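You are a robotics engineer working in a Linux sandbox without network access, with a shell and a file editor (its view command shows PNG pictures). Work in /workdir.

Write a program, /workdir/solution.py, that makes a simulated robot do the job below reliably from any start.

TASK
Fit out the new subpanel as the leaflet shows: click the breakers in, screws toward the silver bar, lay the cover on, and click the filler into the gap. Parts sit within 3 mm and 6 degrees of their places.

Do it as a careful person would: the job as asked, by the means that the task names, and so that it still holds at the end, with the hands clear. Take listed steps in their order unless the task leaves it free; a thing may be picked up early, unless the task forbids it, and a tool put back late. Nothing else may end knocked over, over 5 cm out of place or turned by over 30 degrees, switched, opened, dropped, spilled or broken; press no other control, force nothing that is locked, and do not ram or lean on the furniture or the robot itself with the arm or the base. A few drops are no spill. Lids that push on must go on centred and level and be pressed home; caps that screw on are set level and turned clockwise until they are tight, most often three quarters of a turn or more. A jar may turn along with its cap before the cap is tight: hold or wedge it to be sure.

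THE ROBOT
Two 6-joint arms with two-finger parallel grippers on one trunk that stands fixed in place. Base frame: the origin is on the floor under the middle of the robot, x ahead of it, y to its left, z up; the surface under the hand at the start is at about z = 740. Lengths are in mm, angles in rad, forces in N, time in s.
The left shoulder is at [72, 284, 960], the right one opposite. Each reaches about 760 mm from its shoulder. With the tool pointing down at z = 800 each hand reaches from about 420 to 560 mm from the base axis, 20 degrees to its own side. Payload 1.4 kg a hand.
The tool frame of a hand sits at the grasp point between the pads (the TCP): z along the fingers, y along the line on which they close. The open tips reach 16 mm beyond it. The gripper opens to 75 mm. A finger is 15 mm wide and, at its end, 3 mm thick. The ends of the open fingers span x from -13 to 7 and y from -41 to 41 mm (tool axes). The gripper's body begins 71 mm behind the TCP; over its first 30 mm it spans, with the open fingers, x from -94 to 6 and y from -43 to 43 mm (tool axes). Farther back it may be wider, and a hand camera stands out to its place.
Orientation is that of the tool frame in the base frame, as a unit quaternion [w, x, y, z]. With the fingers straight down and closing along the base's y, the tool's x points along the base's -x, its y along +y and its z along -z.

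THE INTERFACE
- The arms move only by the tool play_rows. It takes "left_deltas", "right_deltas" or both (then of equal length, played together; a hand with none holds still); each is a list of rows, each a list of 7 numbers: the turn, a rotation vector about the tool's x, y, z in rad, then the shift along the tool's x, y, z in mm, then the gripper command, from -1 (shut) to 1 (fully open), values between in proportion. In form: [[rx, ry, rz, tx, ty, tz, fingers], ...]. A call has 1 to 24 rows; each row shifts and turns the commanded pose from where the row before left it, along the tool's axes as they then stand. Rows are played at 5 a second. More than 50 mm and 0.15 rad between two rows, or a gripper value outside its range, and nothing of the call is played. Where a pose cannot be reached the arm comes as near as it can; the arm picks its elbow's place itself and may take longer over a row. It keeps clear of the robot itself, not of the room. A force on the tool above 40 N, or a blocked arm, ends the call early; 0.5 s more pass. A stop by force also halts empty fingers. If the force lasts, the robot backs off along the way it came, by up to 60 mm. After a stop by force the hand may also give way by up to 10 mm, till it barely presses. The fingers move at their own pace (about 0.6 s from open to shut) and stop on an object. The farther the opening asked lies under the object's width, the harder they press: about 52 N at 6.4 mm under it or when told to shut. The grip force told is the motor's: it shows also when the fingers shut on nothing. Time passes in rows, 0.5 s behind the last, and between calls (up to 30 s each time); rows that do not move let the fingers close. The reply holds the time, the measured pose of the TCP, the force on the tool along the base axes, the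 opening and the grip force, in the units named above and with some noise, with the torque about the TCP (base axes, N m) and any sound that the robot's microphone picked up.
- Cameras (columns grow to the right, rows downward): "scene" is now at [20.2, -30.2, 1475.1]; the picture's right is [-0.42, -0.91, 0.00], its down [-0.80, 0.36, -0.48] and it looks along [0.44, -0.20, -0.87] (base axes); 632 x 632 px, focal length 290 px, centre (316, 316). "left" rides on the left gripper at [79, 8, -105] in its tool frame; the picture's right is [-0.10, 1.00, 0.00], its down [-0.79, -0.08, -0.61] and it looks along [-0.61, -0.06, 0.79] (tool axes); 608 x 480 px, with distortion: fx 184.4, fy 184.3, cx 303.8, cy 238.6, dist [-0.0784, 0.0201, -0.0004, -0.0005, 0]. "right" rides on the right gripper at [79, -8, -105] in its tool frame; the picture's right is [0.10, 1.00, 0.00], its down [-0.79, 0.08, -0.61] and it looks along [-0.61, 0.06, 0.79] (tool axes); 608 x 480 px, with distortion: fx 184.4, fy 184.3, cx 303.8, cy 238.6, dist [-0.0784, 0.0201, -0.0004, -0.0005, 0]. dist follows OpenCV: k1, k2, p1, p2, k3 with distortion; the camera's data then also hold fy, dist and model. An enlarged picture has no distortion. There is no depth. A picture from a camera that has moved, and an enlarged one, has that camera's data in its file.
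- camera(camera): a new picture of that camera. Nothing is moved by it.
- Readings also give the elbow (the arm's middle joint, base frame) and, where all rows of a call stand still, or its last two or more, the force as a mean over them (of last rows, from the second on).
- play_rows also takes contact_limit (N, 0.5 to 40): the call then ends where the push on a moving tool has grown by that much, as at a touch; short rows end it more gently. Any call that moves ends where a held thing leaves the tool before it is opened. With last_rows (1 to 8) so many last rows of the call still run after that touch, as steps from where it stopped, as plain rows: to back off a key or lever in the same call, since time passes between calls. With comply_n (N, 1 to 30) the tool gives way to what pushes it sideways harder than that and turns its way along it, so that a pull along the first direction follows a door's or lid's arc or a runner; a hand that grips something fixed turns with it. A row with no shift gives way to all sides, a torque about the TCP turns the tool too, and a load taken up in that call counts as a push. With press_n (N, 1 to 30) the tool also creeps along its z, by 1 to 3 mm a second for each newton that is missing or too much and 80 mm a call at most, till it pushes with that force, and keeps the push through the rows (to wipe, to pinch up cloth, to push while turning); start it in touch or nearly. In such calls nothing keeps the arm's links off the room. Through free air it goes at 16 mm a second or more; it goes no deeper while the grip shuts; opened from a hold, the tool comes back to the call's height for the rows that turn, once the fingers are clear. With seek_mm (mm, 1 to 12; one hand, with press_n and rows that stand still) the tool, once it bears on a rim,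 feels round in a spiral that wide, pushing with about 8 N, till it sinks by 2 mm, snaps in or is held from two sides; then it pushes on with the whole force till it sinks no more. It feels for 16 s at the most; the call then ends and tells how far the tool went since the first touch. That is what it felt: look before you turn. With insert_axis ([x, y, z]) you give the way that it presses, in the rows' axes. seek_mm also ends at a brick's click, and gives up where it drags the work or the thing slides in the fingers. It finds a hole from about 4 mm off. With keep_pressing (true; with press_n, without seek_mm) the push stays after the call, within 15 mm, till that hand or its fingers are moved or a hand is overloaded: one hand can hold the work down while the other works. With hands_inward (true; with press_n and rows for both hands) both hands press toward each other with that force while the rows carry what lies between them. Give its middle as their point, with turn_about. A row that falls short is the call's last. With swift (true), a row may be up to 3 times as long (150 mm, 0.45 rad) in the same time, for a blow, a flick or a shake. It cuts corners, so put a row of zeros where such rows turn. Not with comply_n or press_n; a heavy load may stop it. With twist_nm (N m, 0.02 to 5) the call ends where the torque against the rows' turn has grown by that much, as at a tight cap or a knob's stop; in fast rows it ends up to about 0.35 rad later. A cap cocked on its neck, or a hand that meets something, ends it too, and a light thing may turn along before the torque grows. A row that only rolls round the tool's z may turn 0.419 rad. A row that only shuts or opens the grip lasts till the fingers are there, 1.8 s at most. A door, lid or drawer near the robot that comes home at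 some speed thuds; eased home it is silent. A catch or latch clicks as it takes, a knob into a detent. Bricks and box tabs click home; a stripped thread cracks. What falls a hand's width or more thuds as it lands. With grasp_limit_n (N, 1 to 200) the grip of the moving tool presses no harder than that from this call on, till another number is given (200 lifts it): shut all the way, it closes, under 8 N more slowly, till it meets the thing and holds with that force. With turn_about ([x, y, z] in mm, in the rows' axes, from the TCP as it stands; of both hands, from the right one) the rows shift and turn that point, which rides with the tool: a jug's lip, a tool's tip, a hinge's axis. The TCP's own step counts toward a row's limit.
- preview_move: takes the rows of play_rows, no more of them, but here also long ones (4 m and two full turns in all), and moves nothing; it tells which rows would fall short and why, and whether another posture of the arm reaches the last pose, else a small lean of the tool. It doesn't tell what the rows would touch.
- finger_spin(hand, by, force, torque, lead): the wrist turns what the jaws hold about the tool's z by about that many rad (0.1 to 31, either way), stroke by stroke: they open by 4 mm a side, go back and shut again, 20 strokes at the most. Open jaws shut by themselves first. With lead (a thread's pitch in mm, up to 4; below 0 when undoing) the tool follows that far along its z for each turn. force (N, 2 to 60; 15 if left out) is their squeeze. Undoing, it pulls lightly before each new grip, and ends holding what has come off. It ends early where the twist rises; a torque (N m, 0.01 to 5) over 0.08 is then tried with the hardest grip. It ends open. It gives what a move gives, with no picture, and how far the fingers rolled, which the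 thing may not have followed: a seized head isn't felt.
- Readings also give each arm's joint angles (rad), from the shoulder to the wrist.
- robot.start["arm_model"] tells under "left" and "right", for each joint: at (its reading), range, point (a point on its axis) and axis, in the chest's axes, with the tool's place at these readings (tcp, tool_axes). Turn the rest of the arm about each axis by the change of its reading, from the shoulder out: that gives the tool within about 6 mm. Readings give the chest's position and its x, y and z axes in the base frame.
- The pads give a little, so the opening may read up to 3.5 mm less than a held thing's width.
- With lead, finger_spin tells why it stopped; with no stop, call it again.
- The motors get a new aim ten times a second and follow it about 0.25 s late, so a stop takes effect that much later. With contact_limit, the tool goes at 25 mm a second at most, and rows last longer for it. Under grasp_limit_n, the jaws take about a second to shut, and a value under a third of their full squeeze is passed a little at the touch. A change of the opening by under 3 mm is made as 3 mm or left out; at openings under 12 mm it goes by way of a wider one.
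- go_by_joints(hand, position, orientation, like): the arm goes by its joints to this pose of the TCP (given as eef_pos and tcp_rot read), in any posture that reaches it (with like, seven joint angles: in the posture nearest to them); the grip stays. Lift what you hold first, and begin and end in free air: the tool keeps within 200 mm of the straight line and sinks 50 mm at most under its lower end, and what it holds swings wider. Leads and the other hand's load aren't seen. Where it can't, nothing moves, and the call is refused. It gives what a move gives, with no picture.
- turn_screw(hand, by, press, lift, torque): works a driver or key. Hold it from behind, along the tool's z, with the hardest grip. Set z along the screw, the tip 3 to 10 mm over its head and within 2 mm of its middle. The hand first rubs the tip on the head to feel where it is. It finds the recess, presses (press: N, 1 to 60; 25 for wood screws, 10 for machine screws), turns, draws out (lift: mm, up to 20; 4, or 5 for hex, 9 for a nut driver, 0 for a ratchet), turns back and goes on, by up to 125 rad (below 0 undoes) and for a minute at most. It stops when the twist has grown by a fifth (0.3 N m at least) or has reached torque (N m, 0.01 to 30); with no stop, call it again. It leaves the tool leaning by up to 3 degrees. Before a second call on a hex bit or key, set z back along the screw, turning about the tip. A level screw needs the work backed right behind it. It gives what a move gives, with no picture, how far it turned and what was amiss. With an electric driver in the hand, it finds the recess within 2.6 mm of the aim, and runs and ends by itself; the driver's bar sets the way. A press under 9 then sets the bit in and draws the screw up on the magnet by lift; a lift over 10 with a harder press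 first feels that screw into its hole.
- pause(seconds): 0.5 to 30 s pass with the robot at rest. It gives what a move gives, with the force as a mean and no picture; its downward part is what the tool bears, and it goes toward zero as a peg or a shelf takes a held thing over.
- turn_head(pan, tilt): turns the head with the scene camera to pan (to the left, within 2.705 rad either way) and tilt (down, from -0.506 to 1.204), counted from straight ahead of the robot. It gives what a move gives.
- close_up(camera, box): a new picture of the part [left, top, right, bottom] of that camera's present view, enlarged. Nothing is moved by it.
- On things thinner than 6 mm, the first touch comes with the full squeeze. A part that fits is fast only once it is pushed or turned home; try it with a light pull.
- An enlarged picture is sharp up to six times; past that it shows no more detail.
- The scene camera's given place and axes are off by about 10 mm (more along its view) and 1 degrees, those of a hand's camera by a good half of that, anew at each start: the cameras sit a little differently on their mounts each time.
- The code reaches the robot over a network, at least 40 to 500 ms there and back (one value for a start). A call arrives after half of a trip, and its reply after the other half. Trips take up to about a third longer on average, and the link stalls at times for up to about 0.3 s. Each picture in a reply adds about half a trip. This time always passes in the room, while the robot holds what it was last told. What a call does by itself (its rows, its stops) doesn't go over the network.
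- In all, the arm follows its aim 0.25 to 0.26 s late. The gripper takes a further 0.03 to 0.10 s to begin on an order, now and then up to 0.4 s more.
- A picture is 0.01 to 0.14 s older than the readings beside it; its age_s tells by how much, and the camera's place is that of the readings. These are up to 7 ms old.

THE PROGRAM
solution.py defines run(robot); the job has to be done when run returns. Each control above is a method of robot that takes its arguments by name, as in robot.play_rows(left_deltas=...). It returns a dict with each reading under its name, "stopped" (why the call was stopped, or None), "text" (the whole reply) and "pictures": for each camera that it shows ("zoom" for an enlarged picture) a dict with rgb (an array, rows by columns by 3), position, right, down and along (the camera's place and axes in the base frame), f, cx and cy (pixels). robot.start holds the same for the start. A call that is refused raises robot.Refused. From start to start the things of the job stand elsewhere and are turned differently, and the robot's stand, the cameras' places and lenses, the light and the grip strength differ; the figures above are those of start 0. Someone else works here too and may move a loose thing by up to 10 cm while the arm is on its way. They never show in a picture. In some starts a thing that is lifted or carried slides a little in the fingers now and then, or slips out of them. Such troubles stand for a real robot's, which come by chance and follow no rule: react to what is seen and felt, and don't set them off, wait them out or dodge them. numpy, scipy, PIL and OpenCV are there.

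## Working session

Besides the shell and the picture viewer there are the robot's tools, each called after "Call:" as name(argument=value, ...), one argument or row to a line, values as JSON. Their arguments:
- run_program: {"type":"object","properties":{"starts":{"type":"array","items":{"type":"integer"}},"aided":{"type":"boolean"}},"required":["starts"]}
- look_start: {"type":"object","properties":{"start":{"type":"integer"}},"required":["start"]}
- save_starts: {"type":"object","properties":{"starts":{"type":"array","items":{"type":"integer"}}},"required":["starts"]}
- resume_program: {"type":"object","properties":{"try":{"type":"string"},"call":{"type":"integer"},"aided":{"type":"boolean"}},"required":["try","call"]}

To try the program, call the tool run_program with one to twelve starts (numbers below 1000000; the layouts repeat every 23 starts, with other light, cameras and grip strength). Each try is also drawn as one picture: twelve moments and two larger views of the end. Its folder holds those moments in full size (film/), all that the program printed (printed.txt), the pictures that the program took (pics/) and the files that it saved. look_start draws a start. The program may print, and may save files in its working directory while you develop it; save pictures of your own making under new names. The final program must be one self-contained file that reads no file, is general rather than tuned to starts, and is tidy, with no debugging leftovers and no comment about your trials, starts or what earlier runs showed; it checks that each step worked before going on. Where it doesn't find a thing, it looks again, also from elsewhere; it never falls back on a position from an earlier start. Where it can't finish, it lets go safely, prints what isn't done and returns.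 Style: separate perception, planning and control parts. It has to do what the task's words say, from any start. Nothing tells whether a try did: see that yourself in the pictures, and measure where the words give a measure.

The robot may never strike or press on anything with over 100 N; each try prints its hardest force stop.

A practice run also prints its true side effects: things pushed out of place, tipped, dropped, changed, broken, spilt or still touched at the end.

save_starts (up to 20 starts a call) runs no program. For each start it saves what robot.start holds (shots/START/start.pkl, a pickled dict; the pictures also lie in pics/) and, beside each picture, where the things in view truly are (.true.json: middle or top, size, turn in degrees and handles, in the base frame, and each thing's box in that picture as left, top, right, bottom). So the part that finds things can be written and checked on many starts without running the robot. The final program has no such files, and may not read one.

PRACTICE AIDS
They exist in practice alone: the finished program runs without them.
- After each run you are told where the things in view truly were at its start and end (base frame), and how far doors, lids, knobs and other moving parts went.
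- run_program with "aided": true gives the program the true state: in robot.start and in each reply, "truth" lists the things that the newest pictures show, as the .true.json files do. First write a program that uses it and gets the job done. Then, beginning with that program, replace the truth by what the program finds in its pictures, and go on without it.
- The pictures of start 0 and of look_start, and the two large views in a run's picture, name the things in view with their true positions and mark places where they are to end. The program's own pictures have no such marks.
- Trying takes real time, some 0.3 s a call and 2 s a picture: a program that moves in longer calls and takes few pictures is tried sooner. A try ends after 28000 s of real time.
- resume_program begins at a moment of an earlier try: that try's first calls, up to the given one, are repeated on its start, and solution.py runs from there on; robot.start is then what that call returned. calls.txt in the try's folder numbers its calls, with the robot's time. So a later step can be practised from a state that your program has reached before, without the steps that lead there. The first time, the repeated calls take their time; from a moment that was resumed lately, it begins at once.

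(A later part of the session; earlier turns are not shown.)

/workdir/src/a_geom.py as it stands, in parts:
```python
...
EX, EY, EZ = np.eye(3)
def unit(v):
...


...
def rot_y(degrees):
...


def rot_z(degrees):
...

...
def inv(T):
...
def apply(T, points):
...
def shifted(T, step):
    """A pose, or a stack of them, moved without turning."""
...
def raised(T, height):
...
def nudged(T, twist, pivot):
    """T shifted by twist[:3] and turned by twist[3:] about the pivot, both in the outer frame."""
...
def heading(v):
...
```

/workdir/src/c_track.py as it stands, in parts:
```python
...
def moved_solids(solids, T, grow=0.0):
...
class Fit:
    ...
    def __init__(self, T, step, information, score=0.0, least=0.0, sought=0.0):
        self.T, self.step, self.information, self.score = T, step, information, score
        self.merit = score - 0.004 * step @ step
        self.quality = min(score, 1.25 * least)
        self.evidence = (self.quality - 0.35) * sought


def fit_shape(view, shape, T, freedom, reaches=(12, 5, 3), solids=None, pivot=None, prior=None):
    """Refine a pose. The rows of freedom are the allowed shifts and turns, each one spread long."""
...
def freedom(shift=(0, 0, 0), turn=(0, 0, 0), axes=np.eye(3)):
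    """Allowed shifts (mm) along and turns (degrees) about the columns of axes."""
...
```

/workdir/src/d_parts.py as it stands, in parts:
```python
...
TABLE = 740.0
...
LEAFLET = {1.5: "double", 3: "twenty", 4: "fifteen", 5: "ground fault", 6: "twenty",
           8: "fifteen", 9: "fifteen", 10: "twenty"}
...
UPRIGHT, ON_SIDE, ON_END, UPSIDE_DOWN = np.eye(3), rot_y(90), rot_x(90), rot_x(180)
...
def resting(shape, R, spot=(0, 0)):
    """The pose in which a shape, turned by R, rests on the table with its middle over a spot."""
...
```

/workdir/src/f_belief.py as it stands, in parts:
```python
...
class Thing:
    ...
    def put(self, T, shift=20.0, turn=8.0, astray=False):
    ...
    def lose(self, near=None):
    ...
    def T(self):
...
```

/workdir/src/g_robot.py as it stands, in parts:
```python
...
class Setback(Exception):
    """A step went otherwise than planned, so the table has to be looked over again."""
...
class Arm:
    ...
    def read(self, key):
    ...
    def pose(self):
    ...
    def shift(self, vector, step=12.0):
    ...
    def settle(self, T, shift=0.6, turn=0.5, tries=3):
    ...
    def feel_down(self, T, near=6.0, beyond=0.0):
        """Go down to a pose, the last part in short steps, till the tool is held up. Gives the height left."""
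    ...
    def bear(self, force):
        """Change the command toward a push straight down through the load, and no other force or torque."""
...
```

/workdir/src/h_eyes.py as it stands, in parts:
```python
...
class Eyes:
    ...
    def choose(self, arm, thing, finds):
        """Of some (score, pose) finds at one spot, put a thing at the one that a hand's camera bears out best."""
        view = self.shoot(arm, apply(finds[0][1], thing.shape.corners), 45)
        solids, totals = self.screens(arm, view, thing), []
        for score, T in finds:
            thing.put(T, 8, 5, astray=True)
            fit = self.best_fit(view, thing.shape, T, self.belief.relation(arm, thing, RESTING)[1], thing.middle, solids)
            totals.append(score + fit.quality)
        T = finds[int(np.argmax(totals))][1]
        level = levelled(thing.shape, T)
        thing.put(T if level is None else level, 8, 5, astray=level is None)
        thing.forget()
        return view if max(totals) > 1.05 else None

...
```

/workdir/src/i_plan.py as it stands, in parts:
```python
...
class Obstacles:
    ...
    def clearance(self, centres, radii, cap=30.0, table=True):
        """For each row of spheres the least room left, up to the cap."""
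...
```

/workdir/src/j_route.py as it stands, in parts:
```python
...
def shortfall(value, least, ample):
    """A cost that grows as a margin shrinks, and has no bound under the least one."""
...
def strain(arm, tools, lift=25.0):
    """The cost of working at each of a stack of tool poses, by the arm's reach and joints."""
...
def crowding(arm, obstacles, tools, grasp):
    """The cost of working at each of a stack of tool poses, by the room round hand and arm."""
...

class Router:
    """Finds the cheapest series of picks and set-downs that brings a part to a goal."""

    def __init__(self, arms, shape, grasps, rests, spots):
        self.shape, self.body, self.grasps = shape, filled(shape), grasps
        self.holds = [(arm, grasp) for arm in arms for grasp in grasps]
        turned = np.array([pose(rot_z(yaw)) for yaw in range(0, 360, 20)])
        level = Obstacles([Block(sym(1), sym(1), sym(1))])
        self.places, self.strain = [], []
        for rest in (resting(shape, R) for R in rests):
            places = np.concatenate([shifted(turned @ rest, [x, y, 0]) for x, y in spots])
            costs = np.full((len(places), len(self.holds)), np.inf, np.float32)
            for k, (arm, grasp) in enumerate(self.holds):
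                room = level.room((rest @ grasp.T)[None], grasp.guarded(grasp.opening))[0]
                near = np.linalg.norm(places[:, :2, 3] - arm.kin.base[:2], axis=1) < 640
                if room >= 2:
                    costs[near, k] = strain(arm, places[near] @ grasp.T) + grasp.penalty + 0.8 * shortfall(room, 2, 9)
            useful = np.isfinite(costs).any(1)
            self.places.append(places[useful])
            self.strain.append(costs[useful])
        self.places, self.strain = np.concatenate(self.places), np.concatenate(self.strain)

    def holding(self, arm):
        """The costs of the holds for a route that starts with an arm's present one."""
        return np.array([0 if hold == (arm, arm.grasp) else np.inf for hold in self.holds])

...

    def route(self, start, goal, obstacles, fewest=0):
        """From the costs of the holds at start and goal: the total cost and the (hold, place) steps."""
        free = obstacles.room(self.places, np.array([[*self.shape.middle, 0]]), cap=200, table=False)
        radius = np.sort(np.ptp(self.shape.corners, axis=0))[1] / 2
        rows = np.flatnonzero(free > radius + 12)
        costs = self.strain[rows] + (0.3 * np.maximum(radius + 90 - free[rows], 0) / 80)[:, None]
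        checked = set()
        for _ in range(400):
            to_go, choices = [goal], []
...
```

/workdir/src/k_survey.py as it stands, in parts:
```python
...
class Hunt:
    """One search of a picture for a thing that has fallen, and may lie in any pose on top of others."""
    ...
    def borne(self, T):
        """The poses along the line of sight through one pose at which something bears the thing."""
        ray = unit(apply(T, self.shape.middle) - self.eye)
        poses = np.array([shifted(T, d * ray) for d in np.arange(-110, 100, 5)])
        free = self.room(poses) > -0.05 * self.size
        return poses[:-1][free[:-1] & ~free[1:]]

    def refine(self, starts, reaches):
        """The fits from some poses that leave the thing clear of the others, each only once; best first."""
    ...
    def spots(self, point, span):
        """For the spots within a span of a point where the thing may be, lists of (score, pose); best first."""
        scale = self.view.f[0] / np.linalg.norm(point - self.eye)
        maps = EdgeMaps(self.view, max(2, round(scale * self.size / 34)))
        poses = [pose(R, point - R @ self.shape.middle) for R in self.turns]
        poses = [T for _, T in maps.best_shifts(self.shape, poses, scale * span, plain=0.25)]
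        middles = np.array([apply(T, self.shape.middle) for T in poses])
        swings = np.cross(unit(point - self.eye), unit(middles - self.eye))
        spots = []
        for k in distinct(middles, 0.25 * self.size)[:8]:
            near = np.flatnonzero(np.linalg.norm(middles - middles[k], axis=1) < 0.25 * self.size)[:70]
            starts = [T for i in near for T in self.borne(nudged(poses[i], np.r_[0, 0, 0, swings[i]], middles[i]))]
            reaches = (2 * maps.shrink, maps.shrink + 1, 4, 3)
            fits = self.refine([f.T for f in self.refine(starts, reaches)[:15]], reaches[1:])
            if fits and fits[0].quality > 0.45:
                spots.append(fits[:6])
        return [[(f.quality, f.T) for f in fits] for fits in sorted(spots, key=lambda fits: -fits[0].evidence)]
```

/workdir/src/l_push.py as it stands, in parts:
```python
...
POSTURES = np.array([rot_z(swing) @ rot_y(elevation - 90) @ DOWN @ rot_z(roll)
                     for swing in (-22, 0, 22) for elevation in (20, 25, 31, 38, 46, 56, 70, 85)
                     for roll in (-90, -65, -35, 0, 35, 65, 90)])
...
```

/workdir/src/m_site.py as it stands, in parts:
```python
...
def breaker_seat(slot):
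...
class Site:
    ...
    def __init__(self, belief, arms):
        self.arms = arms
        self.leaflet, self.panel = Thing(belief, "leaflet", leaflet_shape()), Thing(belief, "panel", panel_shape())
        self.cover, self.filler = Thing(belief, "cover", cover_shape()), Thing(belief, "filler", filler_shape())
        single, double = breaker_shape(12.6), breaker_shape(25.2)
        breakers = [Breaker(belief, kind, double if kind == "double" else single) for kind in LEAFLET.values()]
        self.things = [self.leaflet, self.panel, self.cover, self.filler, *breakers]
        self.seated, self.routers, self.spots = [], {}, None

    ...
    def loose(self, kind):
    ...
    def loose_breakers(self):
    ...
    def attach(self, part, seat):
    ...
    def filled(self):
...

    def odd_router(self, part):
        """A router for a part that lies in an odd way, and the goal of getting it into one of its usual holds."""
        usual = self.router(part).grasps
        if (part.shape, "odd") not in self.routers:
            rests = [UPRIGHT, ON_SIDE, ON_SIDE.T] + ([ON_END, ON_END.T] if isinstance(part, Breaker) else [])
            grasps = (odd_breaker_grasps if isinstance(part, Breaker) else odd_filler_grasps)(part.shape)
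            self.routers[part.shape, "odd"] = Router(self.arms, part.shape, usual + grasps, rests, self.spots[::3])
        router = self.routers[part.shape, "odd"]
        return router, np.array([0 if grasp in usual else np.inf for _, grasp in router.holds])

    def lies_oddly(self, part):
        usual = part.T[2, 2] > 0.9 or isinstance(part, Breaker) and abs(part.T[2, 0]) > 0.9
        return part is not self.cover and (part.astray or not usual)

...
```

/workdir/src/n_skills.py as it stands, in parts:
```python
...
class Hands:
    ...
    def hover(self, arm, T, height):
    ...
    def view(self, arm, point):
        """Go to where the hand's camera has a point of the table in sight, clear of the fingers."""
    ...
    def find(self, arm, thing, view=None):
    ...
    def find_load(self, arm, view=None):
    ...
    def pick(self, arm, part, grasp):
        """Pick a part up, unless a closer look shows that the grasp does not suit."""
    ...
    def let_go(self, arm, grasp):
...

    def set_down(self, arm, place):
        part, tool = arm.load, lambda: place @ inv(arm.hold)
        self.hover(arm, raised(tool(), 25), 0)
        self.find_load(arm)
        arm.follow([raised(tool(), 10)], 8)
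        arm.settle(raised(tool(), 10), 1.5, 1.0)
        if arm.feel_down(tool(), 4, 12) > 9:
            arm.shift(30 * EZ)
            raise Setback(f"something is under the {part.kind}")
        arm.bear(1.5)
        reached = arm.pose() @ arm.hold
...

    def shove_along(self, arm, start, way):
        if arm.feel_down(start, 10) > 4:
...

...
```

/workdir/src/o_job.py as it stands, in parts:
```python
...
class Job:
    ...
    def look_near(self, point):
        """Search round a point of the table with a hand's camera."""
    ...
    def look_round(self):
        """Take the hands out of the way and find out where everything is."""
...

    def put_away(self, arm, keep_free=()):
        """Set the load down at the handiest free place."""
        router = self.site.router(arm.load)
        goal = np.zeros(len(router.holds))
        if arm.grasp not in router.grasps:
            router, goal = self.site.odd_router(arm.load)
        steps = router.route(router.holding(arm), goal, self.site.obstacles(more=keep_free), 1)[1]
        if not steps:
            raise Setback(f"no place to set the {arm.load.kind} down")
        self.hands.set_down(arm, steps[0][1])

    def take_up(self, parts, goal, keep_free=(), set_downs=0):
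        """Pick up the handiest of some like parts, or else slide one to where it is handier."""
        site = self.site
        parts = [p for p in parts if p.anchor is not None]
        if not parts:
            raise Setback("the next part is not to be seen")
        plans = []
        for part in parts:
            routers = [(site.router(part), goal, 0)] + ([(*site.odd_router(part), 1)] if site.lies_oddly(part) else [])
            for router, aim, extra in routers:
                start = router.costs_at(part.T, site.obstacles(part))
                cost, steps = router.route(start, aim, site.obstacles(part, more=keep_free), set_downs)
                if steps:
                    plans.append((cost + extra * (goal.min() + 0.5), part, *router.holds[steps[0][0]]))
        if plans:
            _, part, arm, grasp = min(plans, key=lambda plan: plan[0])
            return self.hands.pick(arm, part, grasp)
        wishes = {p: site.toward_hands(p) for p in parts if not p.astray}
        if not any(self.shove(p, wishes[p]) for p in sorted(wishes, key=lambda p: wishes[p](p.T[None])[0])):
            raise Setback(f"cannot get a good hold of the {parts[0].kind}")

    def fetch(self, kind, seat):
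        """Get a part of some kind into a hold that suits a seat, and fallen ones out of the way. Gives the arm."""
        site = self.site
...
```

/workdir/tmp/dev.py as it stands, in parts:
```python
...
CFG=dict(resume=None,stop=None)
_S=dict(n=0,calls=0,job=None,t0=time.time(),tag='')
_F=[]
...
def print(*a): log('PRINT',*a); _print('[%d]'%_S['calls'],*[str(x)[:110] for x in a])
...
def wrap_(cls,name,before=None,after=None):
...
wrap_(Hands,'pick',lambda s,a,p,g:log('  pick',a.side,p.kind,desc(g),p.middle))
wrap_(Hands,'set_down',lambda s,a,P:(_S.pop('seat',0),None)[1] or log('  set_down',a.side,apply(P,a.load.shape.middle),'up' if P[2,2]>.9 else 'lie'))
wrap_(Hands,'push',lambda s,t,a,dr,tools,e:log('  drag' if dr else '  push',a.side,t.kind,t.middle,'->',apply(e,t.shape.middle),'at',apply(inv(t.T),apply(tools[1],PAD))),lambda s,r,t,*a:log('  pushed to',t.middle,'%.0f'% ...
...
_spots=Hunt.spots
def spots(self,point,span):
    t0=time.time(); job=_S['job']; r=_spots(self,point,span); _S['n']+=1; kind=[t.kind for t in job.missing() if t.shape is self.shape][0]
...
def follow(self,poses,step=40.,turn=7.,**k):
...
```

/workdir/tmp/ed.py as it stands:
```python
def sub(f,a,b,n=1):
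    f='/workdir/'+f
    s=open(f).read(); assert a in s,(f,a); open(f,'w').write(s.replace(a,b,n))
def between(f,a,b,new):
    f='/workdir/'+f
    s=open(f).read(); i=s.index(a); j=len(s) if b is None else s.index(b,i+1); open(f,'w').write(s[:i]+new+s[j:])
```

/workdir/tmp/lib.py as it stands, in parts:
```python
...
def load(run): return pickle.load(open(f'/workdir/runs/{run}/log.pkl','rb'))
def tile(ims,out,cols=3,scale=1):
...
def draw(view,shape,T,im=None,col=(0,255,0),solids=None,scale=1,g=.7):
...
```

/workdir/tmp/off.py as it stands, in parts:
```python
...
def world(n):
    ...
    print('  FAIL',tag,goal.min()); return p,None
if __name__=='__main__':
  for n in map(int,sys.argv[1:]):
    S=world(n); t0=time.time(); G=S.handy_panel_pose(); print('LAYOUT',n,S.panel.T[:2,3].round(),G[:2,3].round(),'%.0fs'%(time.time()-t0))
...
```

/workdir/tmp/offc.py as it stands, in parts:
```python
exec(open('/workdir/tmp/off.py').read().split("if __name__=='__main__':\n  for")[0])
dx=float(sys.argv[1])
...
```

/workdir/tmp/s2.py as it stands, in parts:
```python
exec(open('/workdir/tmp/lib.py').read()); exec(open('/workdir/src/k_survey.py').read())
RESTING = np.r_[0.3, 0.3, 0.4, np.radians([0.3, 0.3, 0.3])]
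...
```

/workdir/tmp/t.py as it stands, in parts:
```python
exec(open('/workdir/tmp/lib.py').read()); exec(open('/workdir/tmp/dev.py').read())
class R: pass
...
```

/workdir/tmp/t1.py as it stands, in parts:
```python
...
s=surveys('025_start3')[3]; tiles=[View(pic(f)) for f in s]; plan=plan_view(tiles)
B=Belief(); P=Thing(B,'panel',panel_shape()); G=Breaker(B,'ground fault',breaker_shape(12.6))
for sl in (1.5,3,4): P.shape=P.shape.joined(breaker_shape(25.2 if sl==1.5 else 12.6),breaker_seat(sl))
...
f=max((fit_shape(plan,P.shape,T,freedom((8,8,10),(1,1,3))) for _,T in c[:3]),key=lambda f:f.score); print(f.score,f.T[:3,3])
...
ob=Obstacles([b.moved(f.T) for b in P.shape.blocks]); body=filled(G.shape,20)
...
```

```bash
cd /workdir; python - <<'E'
exec(open('tmp/ed.py').read())
between('src/j_route.py','class Router:','        turned = np.array','''class Holds:
    """The ways in which either arm may hold a part."""

    def __init__(self, arms, grasps):
        self.holds = [(arm, grasp) for arm in arms for grasp in grasps]

    def holding(self, arm):
        """The costs of the holds for a route that starts with an arm's present one."""
        return np.array([0 if hold == (arm, arm.grasp) else np.inf for hold in self.holds])

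    def costs_at(self, T, obstacles, lift=25.0, among=None):
        """The cost of each hold with the part at one pose."""
        costs = np.full(len(self.holds), np.inf)
        for k in range(len(costs)) if among is None else np.flatnonzero(np.isfinite(among)):
            arm, grasp = self.holds[k]
            tool = (T @ grasp.T)[None]
            if tool[0, 2, 2] < -0.2:
                cost = strain(arm, tool, lift)[0] + grasp.penalty
                if np.isfinite(cost):
                    costs[k] = cost + crowding(arm, obstacles, tool, grasp)[0]
        return costs


class Router(Holds):
    """Finds the cheapest series of picks and set-downs that brings a part to a goal."""

    def __init__(self, arms, shape, grasps, rests, spots):
        super().__init__(arms, grasps)
        self.shape, self.body, self.grasps = shape, filled(shape), grasps
''')
s=open('src/j_route.py').read(); i=s.rindex('    def holding(self, arm):'); j=s.index('    def route(self'); open('src/j_route.py','w').write(s[:i]+s[j:])
between('src/m_site.py','    def odd_router(','    def lies_oddly','''    def odd_holds(self, part):
        """All holds for a part that lies in an odd way."""
        if part.shape not in self.all_holds:
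            grasps = (odd_breaker_grasps if isinstance(part, Breaker) else odd_filler_grasps)(part.shape)
            self.all_holds[part.shape] = Holds(self.arms, self.router(part).grasps + grasps)
        return self.all_holds[part.shape]

    def leaning_place(self, arm, keep_free):
        """A pose on the table, in the arm's present hold, from which its load tips into a usual way of lying; or None."""
        shape, obstacles = arm.load.shape, self.obstacles(more=keep_free)
        room = obstacles.clearance(np.insert(self.spots, 2, TABLE + 30, 1)[:, None], 0.0, cap=120, table=False)
        away = np.abs(np.linalg.norm(self.spots - arm.kin.base[:2], axis=1) - 400)
        best = (np.inf, None)
        for k in np.argsort(0.3 * away - room)[:15]:
            turns = rot_z(heading(self.spots[k] - arm.kin.base[:2])) @ POSTURES @ arm.hold[:3, :3]
            upright = np.maximum(turns[:, 2, 2], np.abs(turns[:, 2, 0]) if isinstance(arm.load, Breaker) else -1)
            places = np.array([resting(shape, R, self.spots[k]) for R in turns])
            tools = places @ inv(arm.hold)
            costs = 4 * np.arccos(upright) + strain(arm, tools) + crowding(arm, obstacles, tools, arm.grasp)
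            best = min(best, (costs.min() + shortfall(room[k], 55, 110), places[costs.argmin()]), key=lambda b: b[0])
        return best[1]

''')
sub('src/m_site.py',"self.seated, self.routers, self.spots = [], {}, None","self.seated, self.routers, self.all_holds, self.spots = [], {}, {}, None")
between('src/o_job.py','    def put_away(','        wishes = {','''    def put_away(self, arm, keep_free=()):
        """Set the load down at the handiest free place: flat if the hold allows, else so that it tips flat."""
        site, part = self.site, arm.load
        router = site.router(part)
        steps = router.route(router.holding(arm), np.zeros(len(router.holds)), site.obstacles(more=keep_free), 1)[1]
        if steps:
            return self.hands.set_down(arm, steps[0][1])
        place = None if part is site.cover else site.leaning_place(arm, keep_free)
        if place is None:
            raise Setback(f"no place to set the {part.kind} down")
        self.hands.let_down(arm, place)
        part.lose(apply(place, part.shape.middle))
        self.look_near(part.lost_near)
        if part.anchor is None:
            self.look_round()

    def take_up(self, parts, goal, keep_free=(), set_downs=0):
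        """Pick up the handiest of some like parts, or else slide one to where it is handier."""
        site, router, plans = self.site, self.site.router(parts[0]), []
        parts = [p for p in parts if p.anchor is not None]
        if not parts:
            raise Setback("the next part is not to be seen")
        for part in parts:
            obstacles = site.obstacles(part)
            cost, steps = router.route(router.costs_at(part.T, obstacles), goal, site.obstacles(part, more=keep_free), set_downs)
            if steps:
                plans.append((cost, part, *router.holds[steps[0][0]]))
            elif site.lies_oddly(part):
                costs = site.odd_holds(part).costs_at(part.T, obstacles)
                plans.append((costs.min() + 6, part, *site.odd_holds(part).holds[costs.argmin()]))
        cost, part, arm, grasp = min(plans, key=lambda plan: plan[0], default=(np.inf, None, None, None))
        if np.isfinite(cost):
            return self.hands.pick(arm, part, grasp)
''')
between('src/n_skills.py','    def set_down(','    def shove_along','''    def let_down(self, arm, place):
        """Lower the load till it touches the table, and let go of it. Gives the pose that it had then."""
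        tool = lambda: place @ inv(arm.hold)
        self.hover(arm, raised(tool(), 25), 0)
        self.find_load(arm)
        arm.follow([raised(tool(), 10)], 8)
        arm.settle(raised(tool(), 10), 1.5, 1.0)
        if arm.feel_down(tool(), 4, 12) > 9:
            arm.shift(30 * EZ)
            raise Setback(f"something is under the {arm.load.kind}")
        arm.bear(1.5)
        reached = arm.pose() @ arm.hold
        arm.load.lose(reached[:3, 3])
        self.let_go(arm, arm.grasp)
        return reached

    def set_down(self, arm, place):
        part, reached = arm.load, self.let_down(arm, place)
        part.put(shifted(place, (reached - place)[:3, 3] * [1, 1, 0]), 5, 4)
        self.find(arm, part)

''')
sub('src/o_job.py',"        part.lose(apply(place, part.shape.middle))\n","")
sub('src/n_skills.py',"arm.load.lose(reached[:3, 3])","arm.load.lose(apply(reached, arm.load.shape.middle))")
sub('src/k_survey.py','''            fits = self.refine([f.T for f in self.refine(starts, reaches)[:15]], reaches[1:])
''','''            fits = self.refine(starts, reaches)
            for _ in range(2):
                fits = self.refine([T for f in fits[:8] for T in self.jostled(f.T)], reaches[1:])
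''')
sub('src/k_survey.py','''    def spots(self''','''    def jostled(self, T):
        """A pose, and the same turned a little each way."""
        turns = np.radians(7) * np.concatenate([self.view.T[:3, :2].T, -self.view.T[:3, :2].T])
        return [T] + [nudged(T, np.r_[0, 0, 0, turn], apply(T, self.shape.middle)) for turn in turns]

    def spots(self''')
sub('tmp/dev.py',"wrap_(Hands,'set_down'","wrap_(Hands,'let_down'")
sub('tmp/dev.py',"'up' if P[2,2]>.9 else 'lie'","P[2,:3]")
E
cat > tmp/t2.py <<'E'
exec(open('/workdir/tmp/t1.py').read().split("t0=time.time()")[0])
t0=time.time(); h=Hunt(v,G,moved_solids(P.shape.solids,f.T,1.),lambda poses:ob.room(poses,body)); F=h.spots(pt,170); print('%.0fs'%(time.time()-t0))
for fs in F: print(*['%.2f'%s for s,_ in fs],apply(fs[0][1],G.shape.middle),fs[0][1][2,:3])
exec(open('/workdir/tmp/off.py').read().split("if __name__=='__main__':\n  for")[0].split('\n',1)[1])
S=world(3); S.panel.put(f.T); 
for slot in (1.5,3,4): S.attach(S.loose(LEAFLET[slot])[0],breaker_seat(slot))
def tryit(g):
    t0=time.time(); H=S.odd_holds(g); st=H.costs_at(g.T,S.obstacles(g)); print(np.sort(st)[:5],end=' ')
    if np.isfinite(st.min()):
        arm,gr=H.holds[st.argmin()]; arm.load,arm.grasp,arm.hold,g.anchor=g,gr,inv(gr.T),None; Pl=S.leaning_place(arm,()); print(arm.side,gr.width,gr.area,gr.T[:3,2],'->',None if Pl is None else (Pl[:3,3].round(),Pl[2,:3]),end=' ')
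    print('%.0fs'%(time.time()-t0))
g=S.loose('ground fault')[0]; g.put(F[0][0][1],1,1,True); tryit(g)
p=S.filler
for R in (ON_SIDE,UPSIDE_DOWN,rot_y(129)):
  for yaw in (0,50,90):
    p.put(resting(p.shape,rot_z(yaw)@R,(450,-460))); [b.lose() for b in S.loose_breakers()]; tryit(p)
E
python tmp/t2.py
```

```text
0.74739894520937 [468.97 -43.06 725.21]
29s
0.69 0.69 0.53 0.52 0.56 0.60 [428.14  73.24 770.97] [ 0.24  0.36 -0.9 ]
0.52 0.45 0.43 0.46 0.43 0.46 [ 391.99 -146.53  834.39] [0.86 0.19 0.48]
0.46 0.45 0.42 0.40 0.40 0.42 [ 407.62 -121.34  780.55] [ 0.68  0.39 -0.62]
[0.53  inf  inf  inf  inf] left 25.2 202 [ 0.   -0.31  0.95] -> (array([388., 381., 780.]), array([-0.91,  0.13, -0.4 ])) 2s
[0.18  inf  inf  inf  inf] right 25.6 70 [ 1.  0. -0.] -> (array([ 444., -395.,  749.]), array([-0.72,  0.  ,  0.69])) 1s
[0.18 0.33 0.46 0.58 0.58] right 25.6 70 [ 1.  0. -0.] -> (array([ 444., -395.,  749.]), array([-0.72,  0.  ,  0.69])) 1s
[0.19 0.33 0.44 0.46  inf] right 25.6 70 [ 1.  0. -0.] -> (array([ 444., -395.,  749.]), array([-0.72,  0.  ,  0.69])) 1s
[0.3 0.3 0.3 0.3 0.3] right 24.8 129 [0. 0. 1.] -> (array([ 445., -439.,  766.]), array([ 0.  ,  0.69, -0.72])) 1s
[0.3 0.3 0.3 0.3 0.3] right 24.8 129 [0. 0. 1.] -> (array([ 445., -439.,  766.]), array([ 0.  ,  0.69, -0.72])) 1s
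[0.3 0.3 0.3 0.3 0.3] right 24.8 129 [0. 0. 1.] -> (array([ 445., -439.,  766.]), array([ 0.  ,  0.69, -0.72])) 1s
[0.3  0.3  0.44 0.56 1.05] right 41.8 97 [0.59 0.   0.81] -> (array([ 441., -396.,  764.]), array([-0.88, -0.45, -0.12])) 1s
[0.3  0.3  0.36 0.37 0.41] right 41.8 97 [0.59 0.   0.81] -> (array([ 441., -396.,  764.]), array([-0.88, -0.45, -0.12])) 1s
[0.41 0.48 0.58 0.58 0.87] right 41.8 74 [0.59 0.   0.81] -> (array([ 448., -391.,  770.]), array([-0.36,  0.79, -0.5 ])) 1s
```

```bash
cd /workdir; python - <<'E'
exec(open('tmp/ed.py').read())
between('src/m_site.py','    def odd_holds(','    def lies_oddly','''    def odd_hold(self, part):
        """For a part that lies in an odd way: the cost, arm and grasp of the best hold to lift it and tip it flat."""
        if part.shape not in self.all_holds:
            grasps = (odd_breaker_grasps if isinstance(part, Breaker) else odd_filler_grasps)(part.shape)
            self.all_holds[part.shape] = Holds(self.arms, self.router(part).grasps + grasps)
        holds, obstacles = self.all_holds[part.shape], self.obstacles(part)
        options = [(3 * cost + self.leaning_place(arm, part, grasp, inv(grasp.T), obstacles, 2)[0], arm, grasp)
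                   for cost, (arm, grasp) in zip(holds.costs_at(part.T, obstacles), holds.holds) if np.isfinite(cost)]
        return min(options, key=lambda option: option[0], default=(np.inf, None, None))

    def leaning_place(self, arm, part, grasp, hold, obstacles, spots=15):
        """The cost and the pose on the table from which a held part best tips into a usual way of lying."""
        room = obstacles.clearance(np.insert(self.spots, 2, TABLE + 30, 1)[:, None], 0.0, cap=120, table=False)
        away = np.abs(np.linalg.norm(self.spots - arm.kin.base[:2], axis=1) - 400)
        best = (np.inf, None)
        for k in np.argsort(0.3 * away - room)[:spots]:
            turns = rot_z(heading(self.spots[k] - arm.kin.base[:2])) @ POSTURES @ hold[:3, :3]
            upright = np.maximum(turns[:, 2, 2], np.abs(turns[:, 2, 0]) if isinstance(part, Breaker) else -1)
            places = np.array([resting(part.shape, R, self.spots[k]) for R in turns])
            tools = places @ inv(hold)
            costs = 4 * np.arccos(np.minimum(upright, 1)) + strain(arm, tools) + crowding(arm, obstacles, tools, grasp)
            best = min(best, (costs.min() + shortfall(room[k], 55, 110), places[costs.argmin()]), key=lambda b: b[0])
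        return best

''')
sub('src/o_job.py','''        steps = router.route(router.holding(arm), np.zeros(len(router.holds)), site.obstacles(more=keep_free), 1)[1]
''','''        steps = router.route(router.holding(arm), np.zeros(len(router.holds)), obstacles, 1)[1]
''')
sub('src/o_job.py',"        router = site.router(part)\n        steps","        router, obstacles = site.router(part), site.obstacles(more=keep_free)\n        steps")
sub('src/o_job.py',"site.leaning_place(arm, keep_free)","site.leaning_place(arm, part, arm.grasp, arm.hold, obstacles)[1]")
between('src/o_job.py',"        for part in parts:\n            obstacles","        if np.isfinite(cost):",'''        for part in parts:
            start = router.costs_at(part.T, site.obstacles(part))
            cost, steps = router.route(start, goal, site.obstacles(part, more=keep_free), set_downs)
            if steps:
                plans.append((cost, *router.holds[steps[0][0]], part))
            elif site.lies_oddly(part):
                plans.append((*site.odd_hold(part), part))
        cost, arm, grasp, part = min(plans, key=lambda plan: plan[0], default=(np.inf, None, None, None))
''')
sub('src/k_survey.py',"self.room(poses) > -0.05 * self.size","self.room(poses) > -0.02 * self.size")
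sub('src/k_survey.py','''        """A pose, and the same turned a little each way."""
        turns = np.radians(7) * np.concatenate([self.view.T[:3, :2].T, -self.view.T[:3, :2].T])
        return [T] + [nudged(T, np.r_[0, 0, 0, turn], apply(T, self.shape.middle)) for turn in turns]
''','''        """A pose, and the same changed a little in each of the ways that a picture shows least."""
        middle = apply(T, self.shape.middle)
        twists = [np.r_[10 * unit(middle - self.eye), 0, 0, 0]] + [np.r_[0, 0, 0, 0.12 * a] for a in self.view.T[:3, :2].T]
        return [T] + [nudged(T, sign * twist, middle) for twist in twists for sign in (1, -1)]
''')
between('tmp/t2.py','def tryit','g=S.loose','''def tryit(g):
    t0=time.time(); c,arm,gr=S.odd_hold(g); print('%.1f'%c,end=' ')
    if np.isfinite(c):
        Pl=S.leaning_place(arm,g,gr,inv(gr.T),S.obstacles(g))[1]; print(arm.side,gr.width,gr.area,gr.T[:3,2],'->',None if Pl is None else (Pl[:3,3].round(),Pl[2,:3]),end=' ')
    print('%.0fs'%(time.time()-t0))
''')
E
python tmp/t2.py
```

```text
0.74739894520937 [468.97 -43.06 725.21]
33s
0.68 0.68 0.67 0.61 0.57 0.53 [427.95  73.18 771.32] [-0.23 -0.37 -0.9 ]
0.48 0.52 0.47 0.52 0.52 0.50 [ 374.4  -139.89  871.56] [0.75 0.39 0.54]
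0.46 0.45 0.44 0.43 0.42 0.42 [ 403.65 -119.68  787.34] [ 0.67  0.39 -0.63]
5.8 left 25.2 202 [0.   0.31 0.95] -> (array([388., 381., 780.]), array([ 0.91, -0.13, -0.4 ])) 2s
3.8 right 25.6 70 [ 1.  0. -0.] -> (array([ 444., -395.,  749.]), array([-0.72,  0.  ,  0.69])) 2s
2.8 right 25.6 50 [ 0.91  0.   -0.42] -> (array([ 447., -397.,  744.]), array([-0.36,  0.  ,  0.93])) 2s
2.8 right 25.6 50 [ 0.91  0.   -0.42] -> (array([ 447., -397.,  744.]), array([-0.36,  0.  ,  0.93])) 2s
8.0 right 24.8 99 [0.   0.31 0.95] -> (array([ 441., -440.,  765.]), array([ 0.85, -0.48, -0.2 ])) 5s
8.6 right 41.8 97 [0.59 0.   0.81] -> (array([ 441., -396.,  764.]), array([-0.88, -0.45, -0.12])) 6s
8.6 right 41.8 98 [-0.59  0.    0.81] -> (array([ 441., -396.,  764.]), array([ 0.88,  0.45, -0.12])) 5s
7.7 right 41.8 97 [0.59 0.   0.81] -> (array([ 441., -396.,  764.]), array([-0.88, -0.45, -0.12])) 2s
7.7 right 41.8 97 [0.59 0.   0.81] -> (array([ 441., -396.,  764.]), array([-0.88, -0.45, -0.12])) 3s
9.5 right 41.8 97 [0.59 0.   0.81] -> (array([ 441., -396.,  764.]), array([-0.88, -0.45, -0.12])) 2s
```

```bash
cd /workdir; python - <<'E'
exec(open('tmp/ed.py').read())
sub('src/c_track.py',"(self.quality - 0.35) * sought","(score - 0.35) * sought")
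sub('src/k_survey.py',"fits[0].quality > 0.45","fits[0].score > 0.5")
sub('src/k_survey.py',"[[(f.quality, f.T) for f in fits]","[[(f.score, f.T) for f in fits]")
sub('src/h_eyes.py',"totals.append(score + fit.quality)","totals.append(score + fit.merit)")
E
python tmp/t2.py | head -5; sed -i '/if False else None/d' tmp/cfg.py; ./mk.sh tmp/dev.py tmp/cfg.py; python -m pyflakes solution.py 2>/dev/null | head; python tmp/off.py 2 | tail -3
```

```text
0.74739894520937 [468.97 -43.06 725.21]
33s
0.68 0.68 0.67 0.61 0.57 0.53 [427.95  73.18 771.32] [-0.23 -0.37 -0.9 ]
0.51 0.54 0.52 0.48 0.52 0.52 [ 388.86 -142.98  843.21] [ 0.61  0.77 -0.2 ]
0.53 0.53 0.55 0.56 0.54 0.54 [401.36  -9.46 796.88] [ 0.42 -0.52 -0.74]
   push cover left at [-9. 24. 13.] elev 46 [684. 155.] -> [595. 147.] 109 0.4s
   cover goal 0.7 total 2.2 lN+33 rN+0 0s
   filler goal 0.4 total 0.6 rN+0 0s
```

```bash
cd /workdir; cat > tmp/t3.py <<'E'
exec(open('/workdir/tmp/t1.py').read().split("t0=time.time()")[0])
h=Hunt(v,G,moved_solids(P.shape.solids,f.T,1.),lambda poses:ob.room(poses,body))
F=h.spots(np.array([425,70,785.]),30); T=F[0][0][1]
for S in h.jostled(T):
    for reaches in ((6,4,3),(10,6,4,3)):
        q=fit_shape(v,G.shape,S,freedom(5.5,7),reaches,h.solids); print('%.2f %.0f'%(q.score,q.evidence),apply(q.T,G.shape.middle),q.T[2,:3],end=' | ')
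    print()
tile([draw(v,G.shape,o[1],solids=h.solids,scale=2)[540:900,120:480] for o in F[0][:3]],'tmp/a.png',3)
E
python tmp/t3.py
```

```text
0.74739894520937 [468.97 -43.06 725.21]
0.85 45 [413.92  72.96 788.88] [ 0.34  0.32 -0.88] | 0.88 46 [413.91  72.96 788.92] [ 0.34  0.32 -0.88] | 
0.87 45 [416.14  73.53 784.97] [ 0.35  0.32 -0.88] | 0.87 45 [416.13  73.53 784.99] [ 0.35  0.32 -0.88] | 
0.81 44 [411.17  72.26 793.77] [ 0.34  0.31 -0.89] | 0.79 43 [411.38  72.31 793.4 ] [ 0.34  0.31 -0.89] | 
0.87 46 [413.93  72.96 788.95] [ 0.34  0.32 -0.88] | 0.88 46 [413.94  72.97 788.91] [ 0.34  0.32 -0.88] | 
0.88 46 [413.88  72.96 788.91] [ 0.35  0.31 -0.88] | 0.88 46 [413.87  72.96 788.93] [ 0.34  0.31 -0.88] | 
0.88 46 [413.84  72.94 789.  ] [ 0.34  0.31 -0.88] | 0.85 45 [413.86  72.94 788.97] [ 0.34  0.31 -0.88] | 
0.87 46 [413.97  72.99 788.83] [ 0.34  0.32 -0.88] | 0.88 46 [414.    73.   788.77] [ 0.34  0.32 -0.88] | 
```

View /workdir/tmp/a.png

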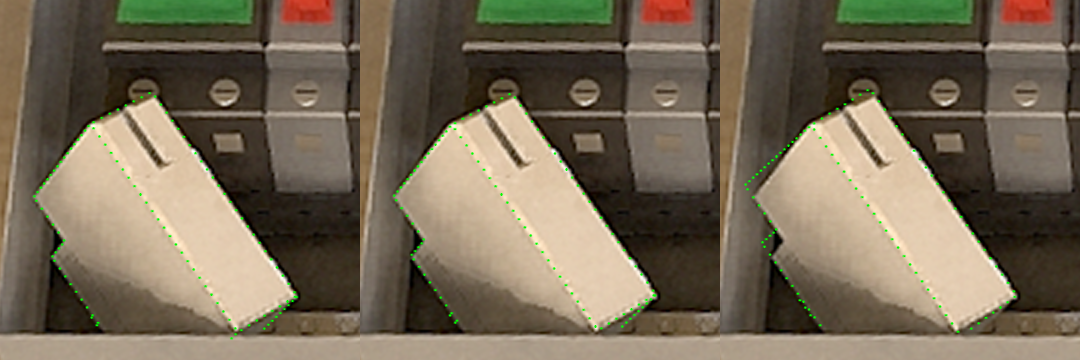

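```bash
cd /workdir && ls && wc -l src/* && cat tmp/cfg.py && cat mk.sh
```

```text
__pycache__
lg.sh
m.py
mk.sh
mont.py
pics
runs
shots
solution.py
src
start0
tmp
   112 src/a_geom.py
    96 src/b_kin.py
   362 src/c_track.py
    94 src/d_parts.py
    43 src/e2_colour.py
    52 src/e_hand.py
   116 src/f_belief.py
   227 src/g_robot.py
   116 src/h_eyes.py
    79 src/i_plan.py
   223 src/j_route.py
   244 src/k_survey.py
   106 src/l_push.py
   180 src/m_site.py
   272 src/n_skills.py
   259 src/o_job.py
  2581 total
# deliberate drops over the panel, once for each seat
_rng=np.random.default_rng(int(time.time()*1000)%100000); _done=set()
_li=Hands.lower_into
def li(self,arm,seat,stages,beyond=0.0):
    key=tuple(seat[:3,3].round())
    if key not in _done:
        _done.add(key); panel=self.site.panel; k=_rng.integers(0,5)
        if k<2:
            off=np.array([_rng.uniform(-30,30),_rng.uniform(-50,50),_rng.uniform(95,150)]); self.hover(arm,panel.T@shifted(seat,off*[1,1,0]+[0,0,90])@inv(arm.hold),off[2]-90)
        else:
            off=stages[k-2]; _li(self,arm,seat,stages[:k-1])
        log('  DROP',arm.load.kind,off)
        g=min(2*(arm.grasp.width+10)/OPEN-1,1); self.link.call('play_rows',**{arm.side+'_deltas':[[0.0]*6+[g]]*4})
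        lost,arm.load,arm.opening=arm.load,None,arm.grasp.opening; lost.lose(arm.pose()[:3,3]); raise Setback('dropped '+lost.kind)
    return _li(self,arm,seat,stages,beyond)
Hands.lower_into=li
_w=Job.attempt
Job.SETBACKS_IN_ALL=22; Job.TRIES_PER_STEP=4
#!/bin/bash
cd /workdir
python - "$@" <<'P'
import sys
order='a_geom b_kin c_track d_parts e_hand e2_colour f_belief h_eyes k_survey i_plan j_route l_push m_site g_robot n_skills o_job'.split()
parts=[open(f'src/{f}.py').read().strip('\n') for f in order]+[open(f).read() for f in sys.argv[1:]]
open('solution.py','w').write('\n\n\n'.join(parts)+'\n')
P
python -m py_compile solution.py
```

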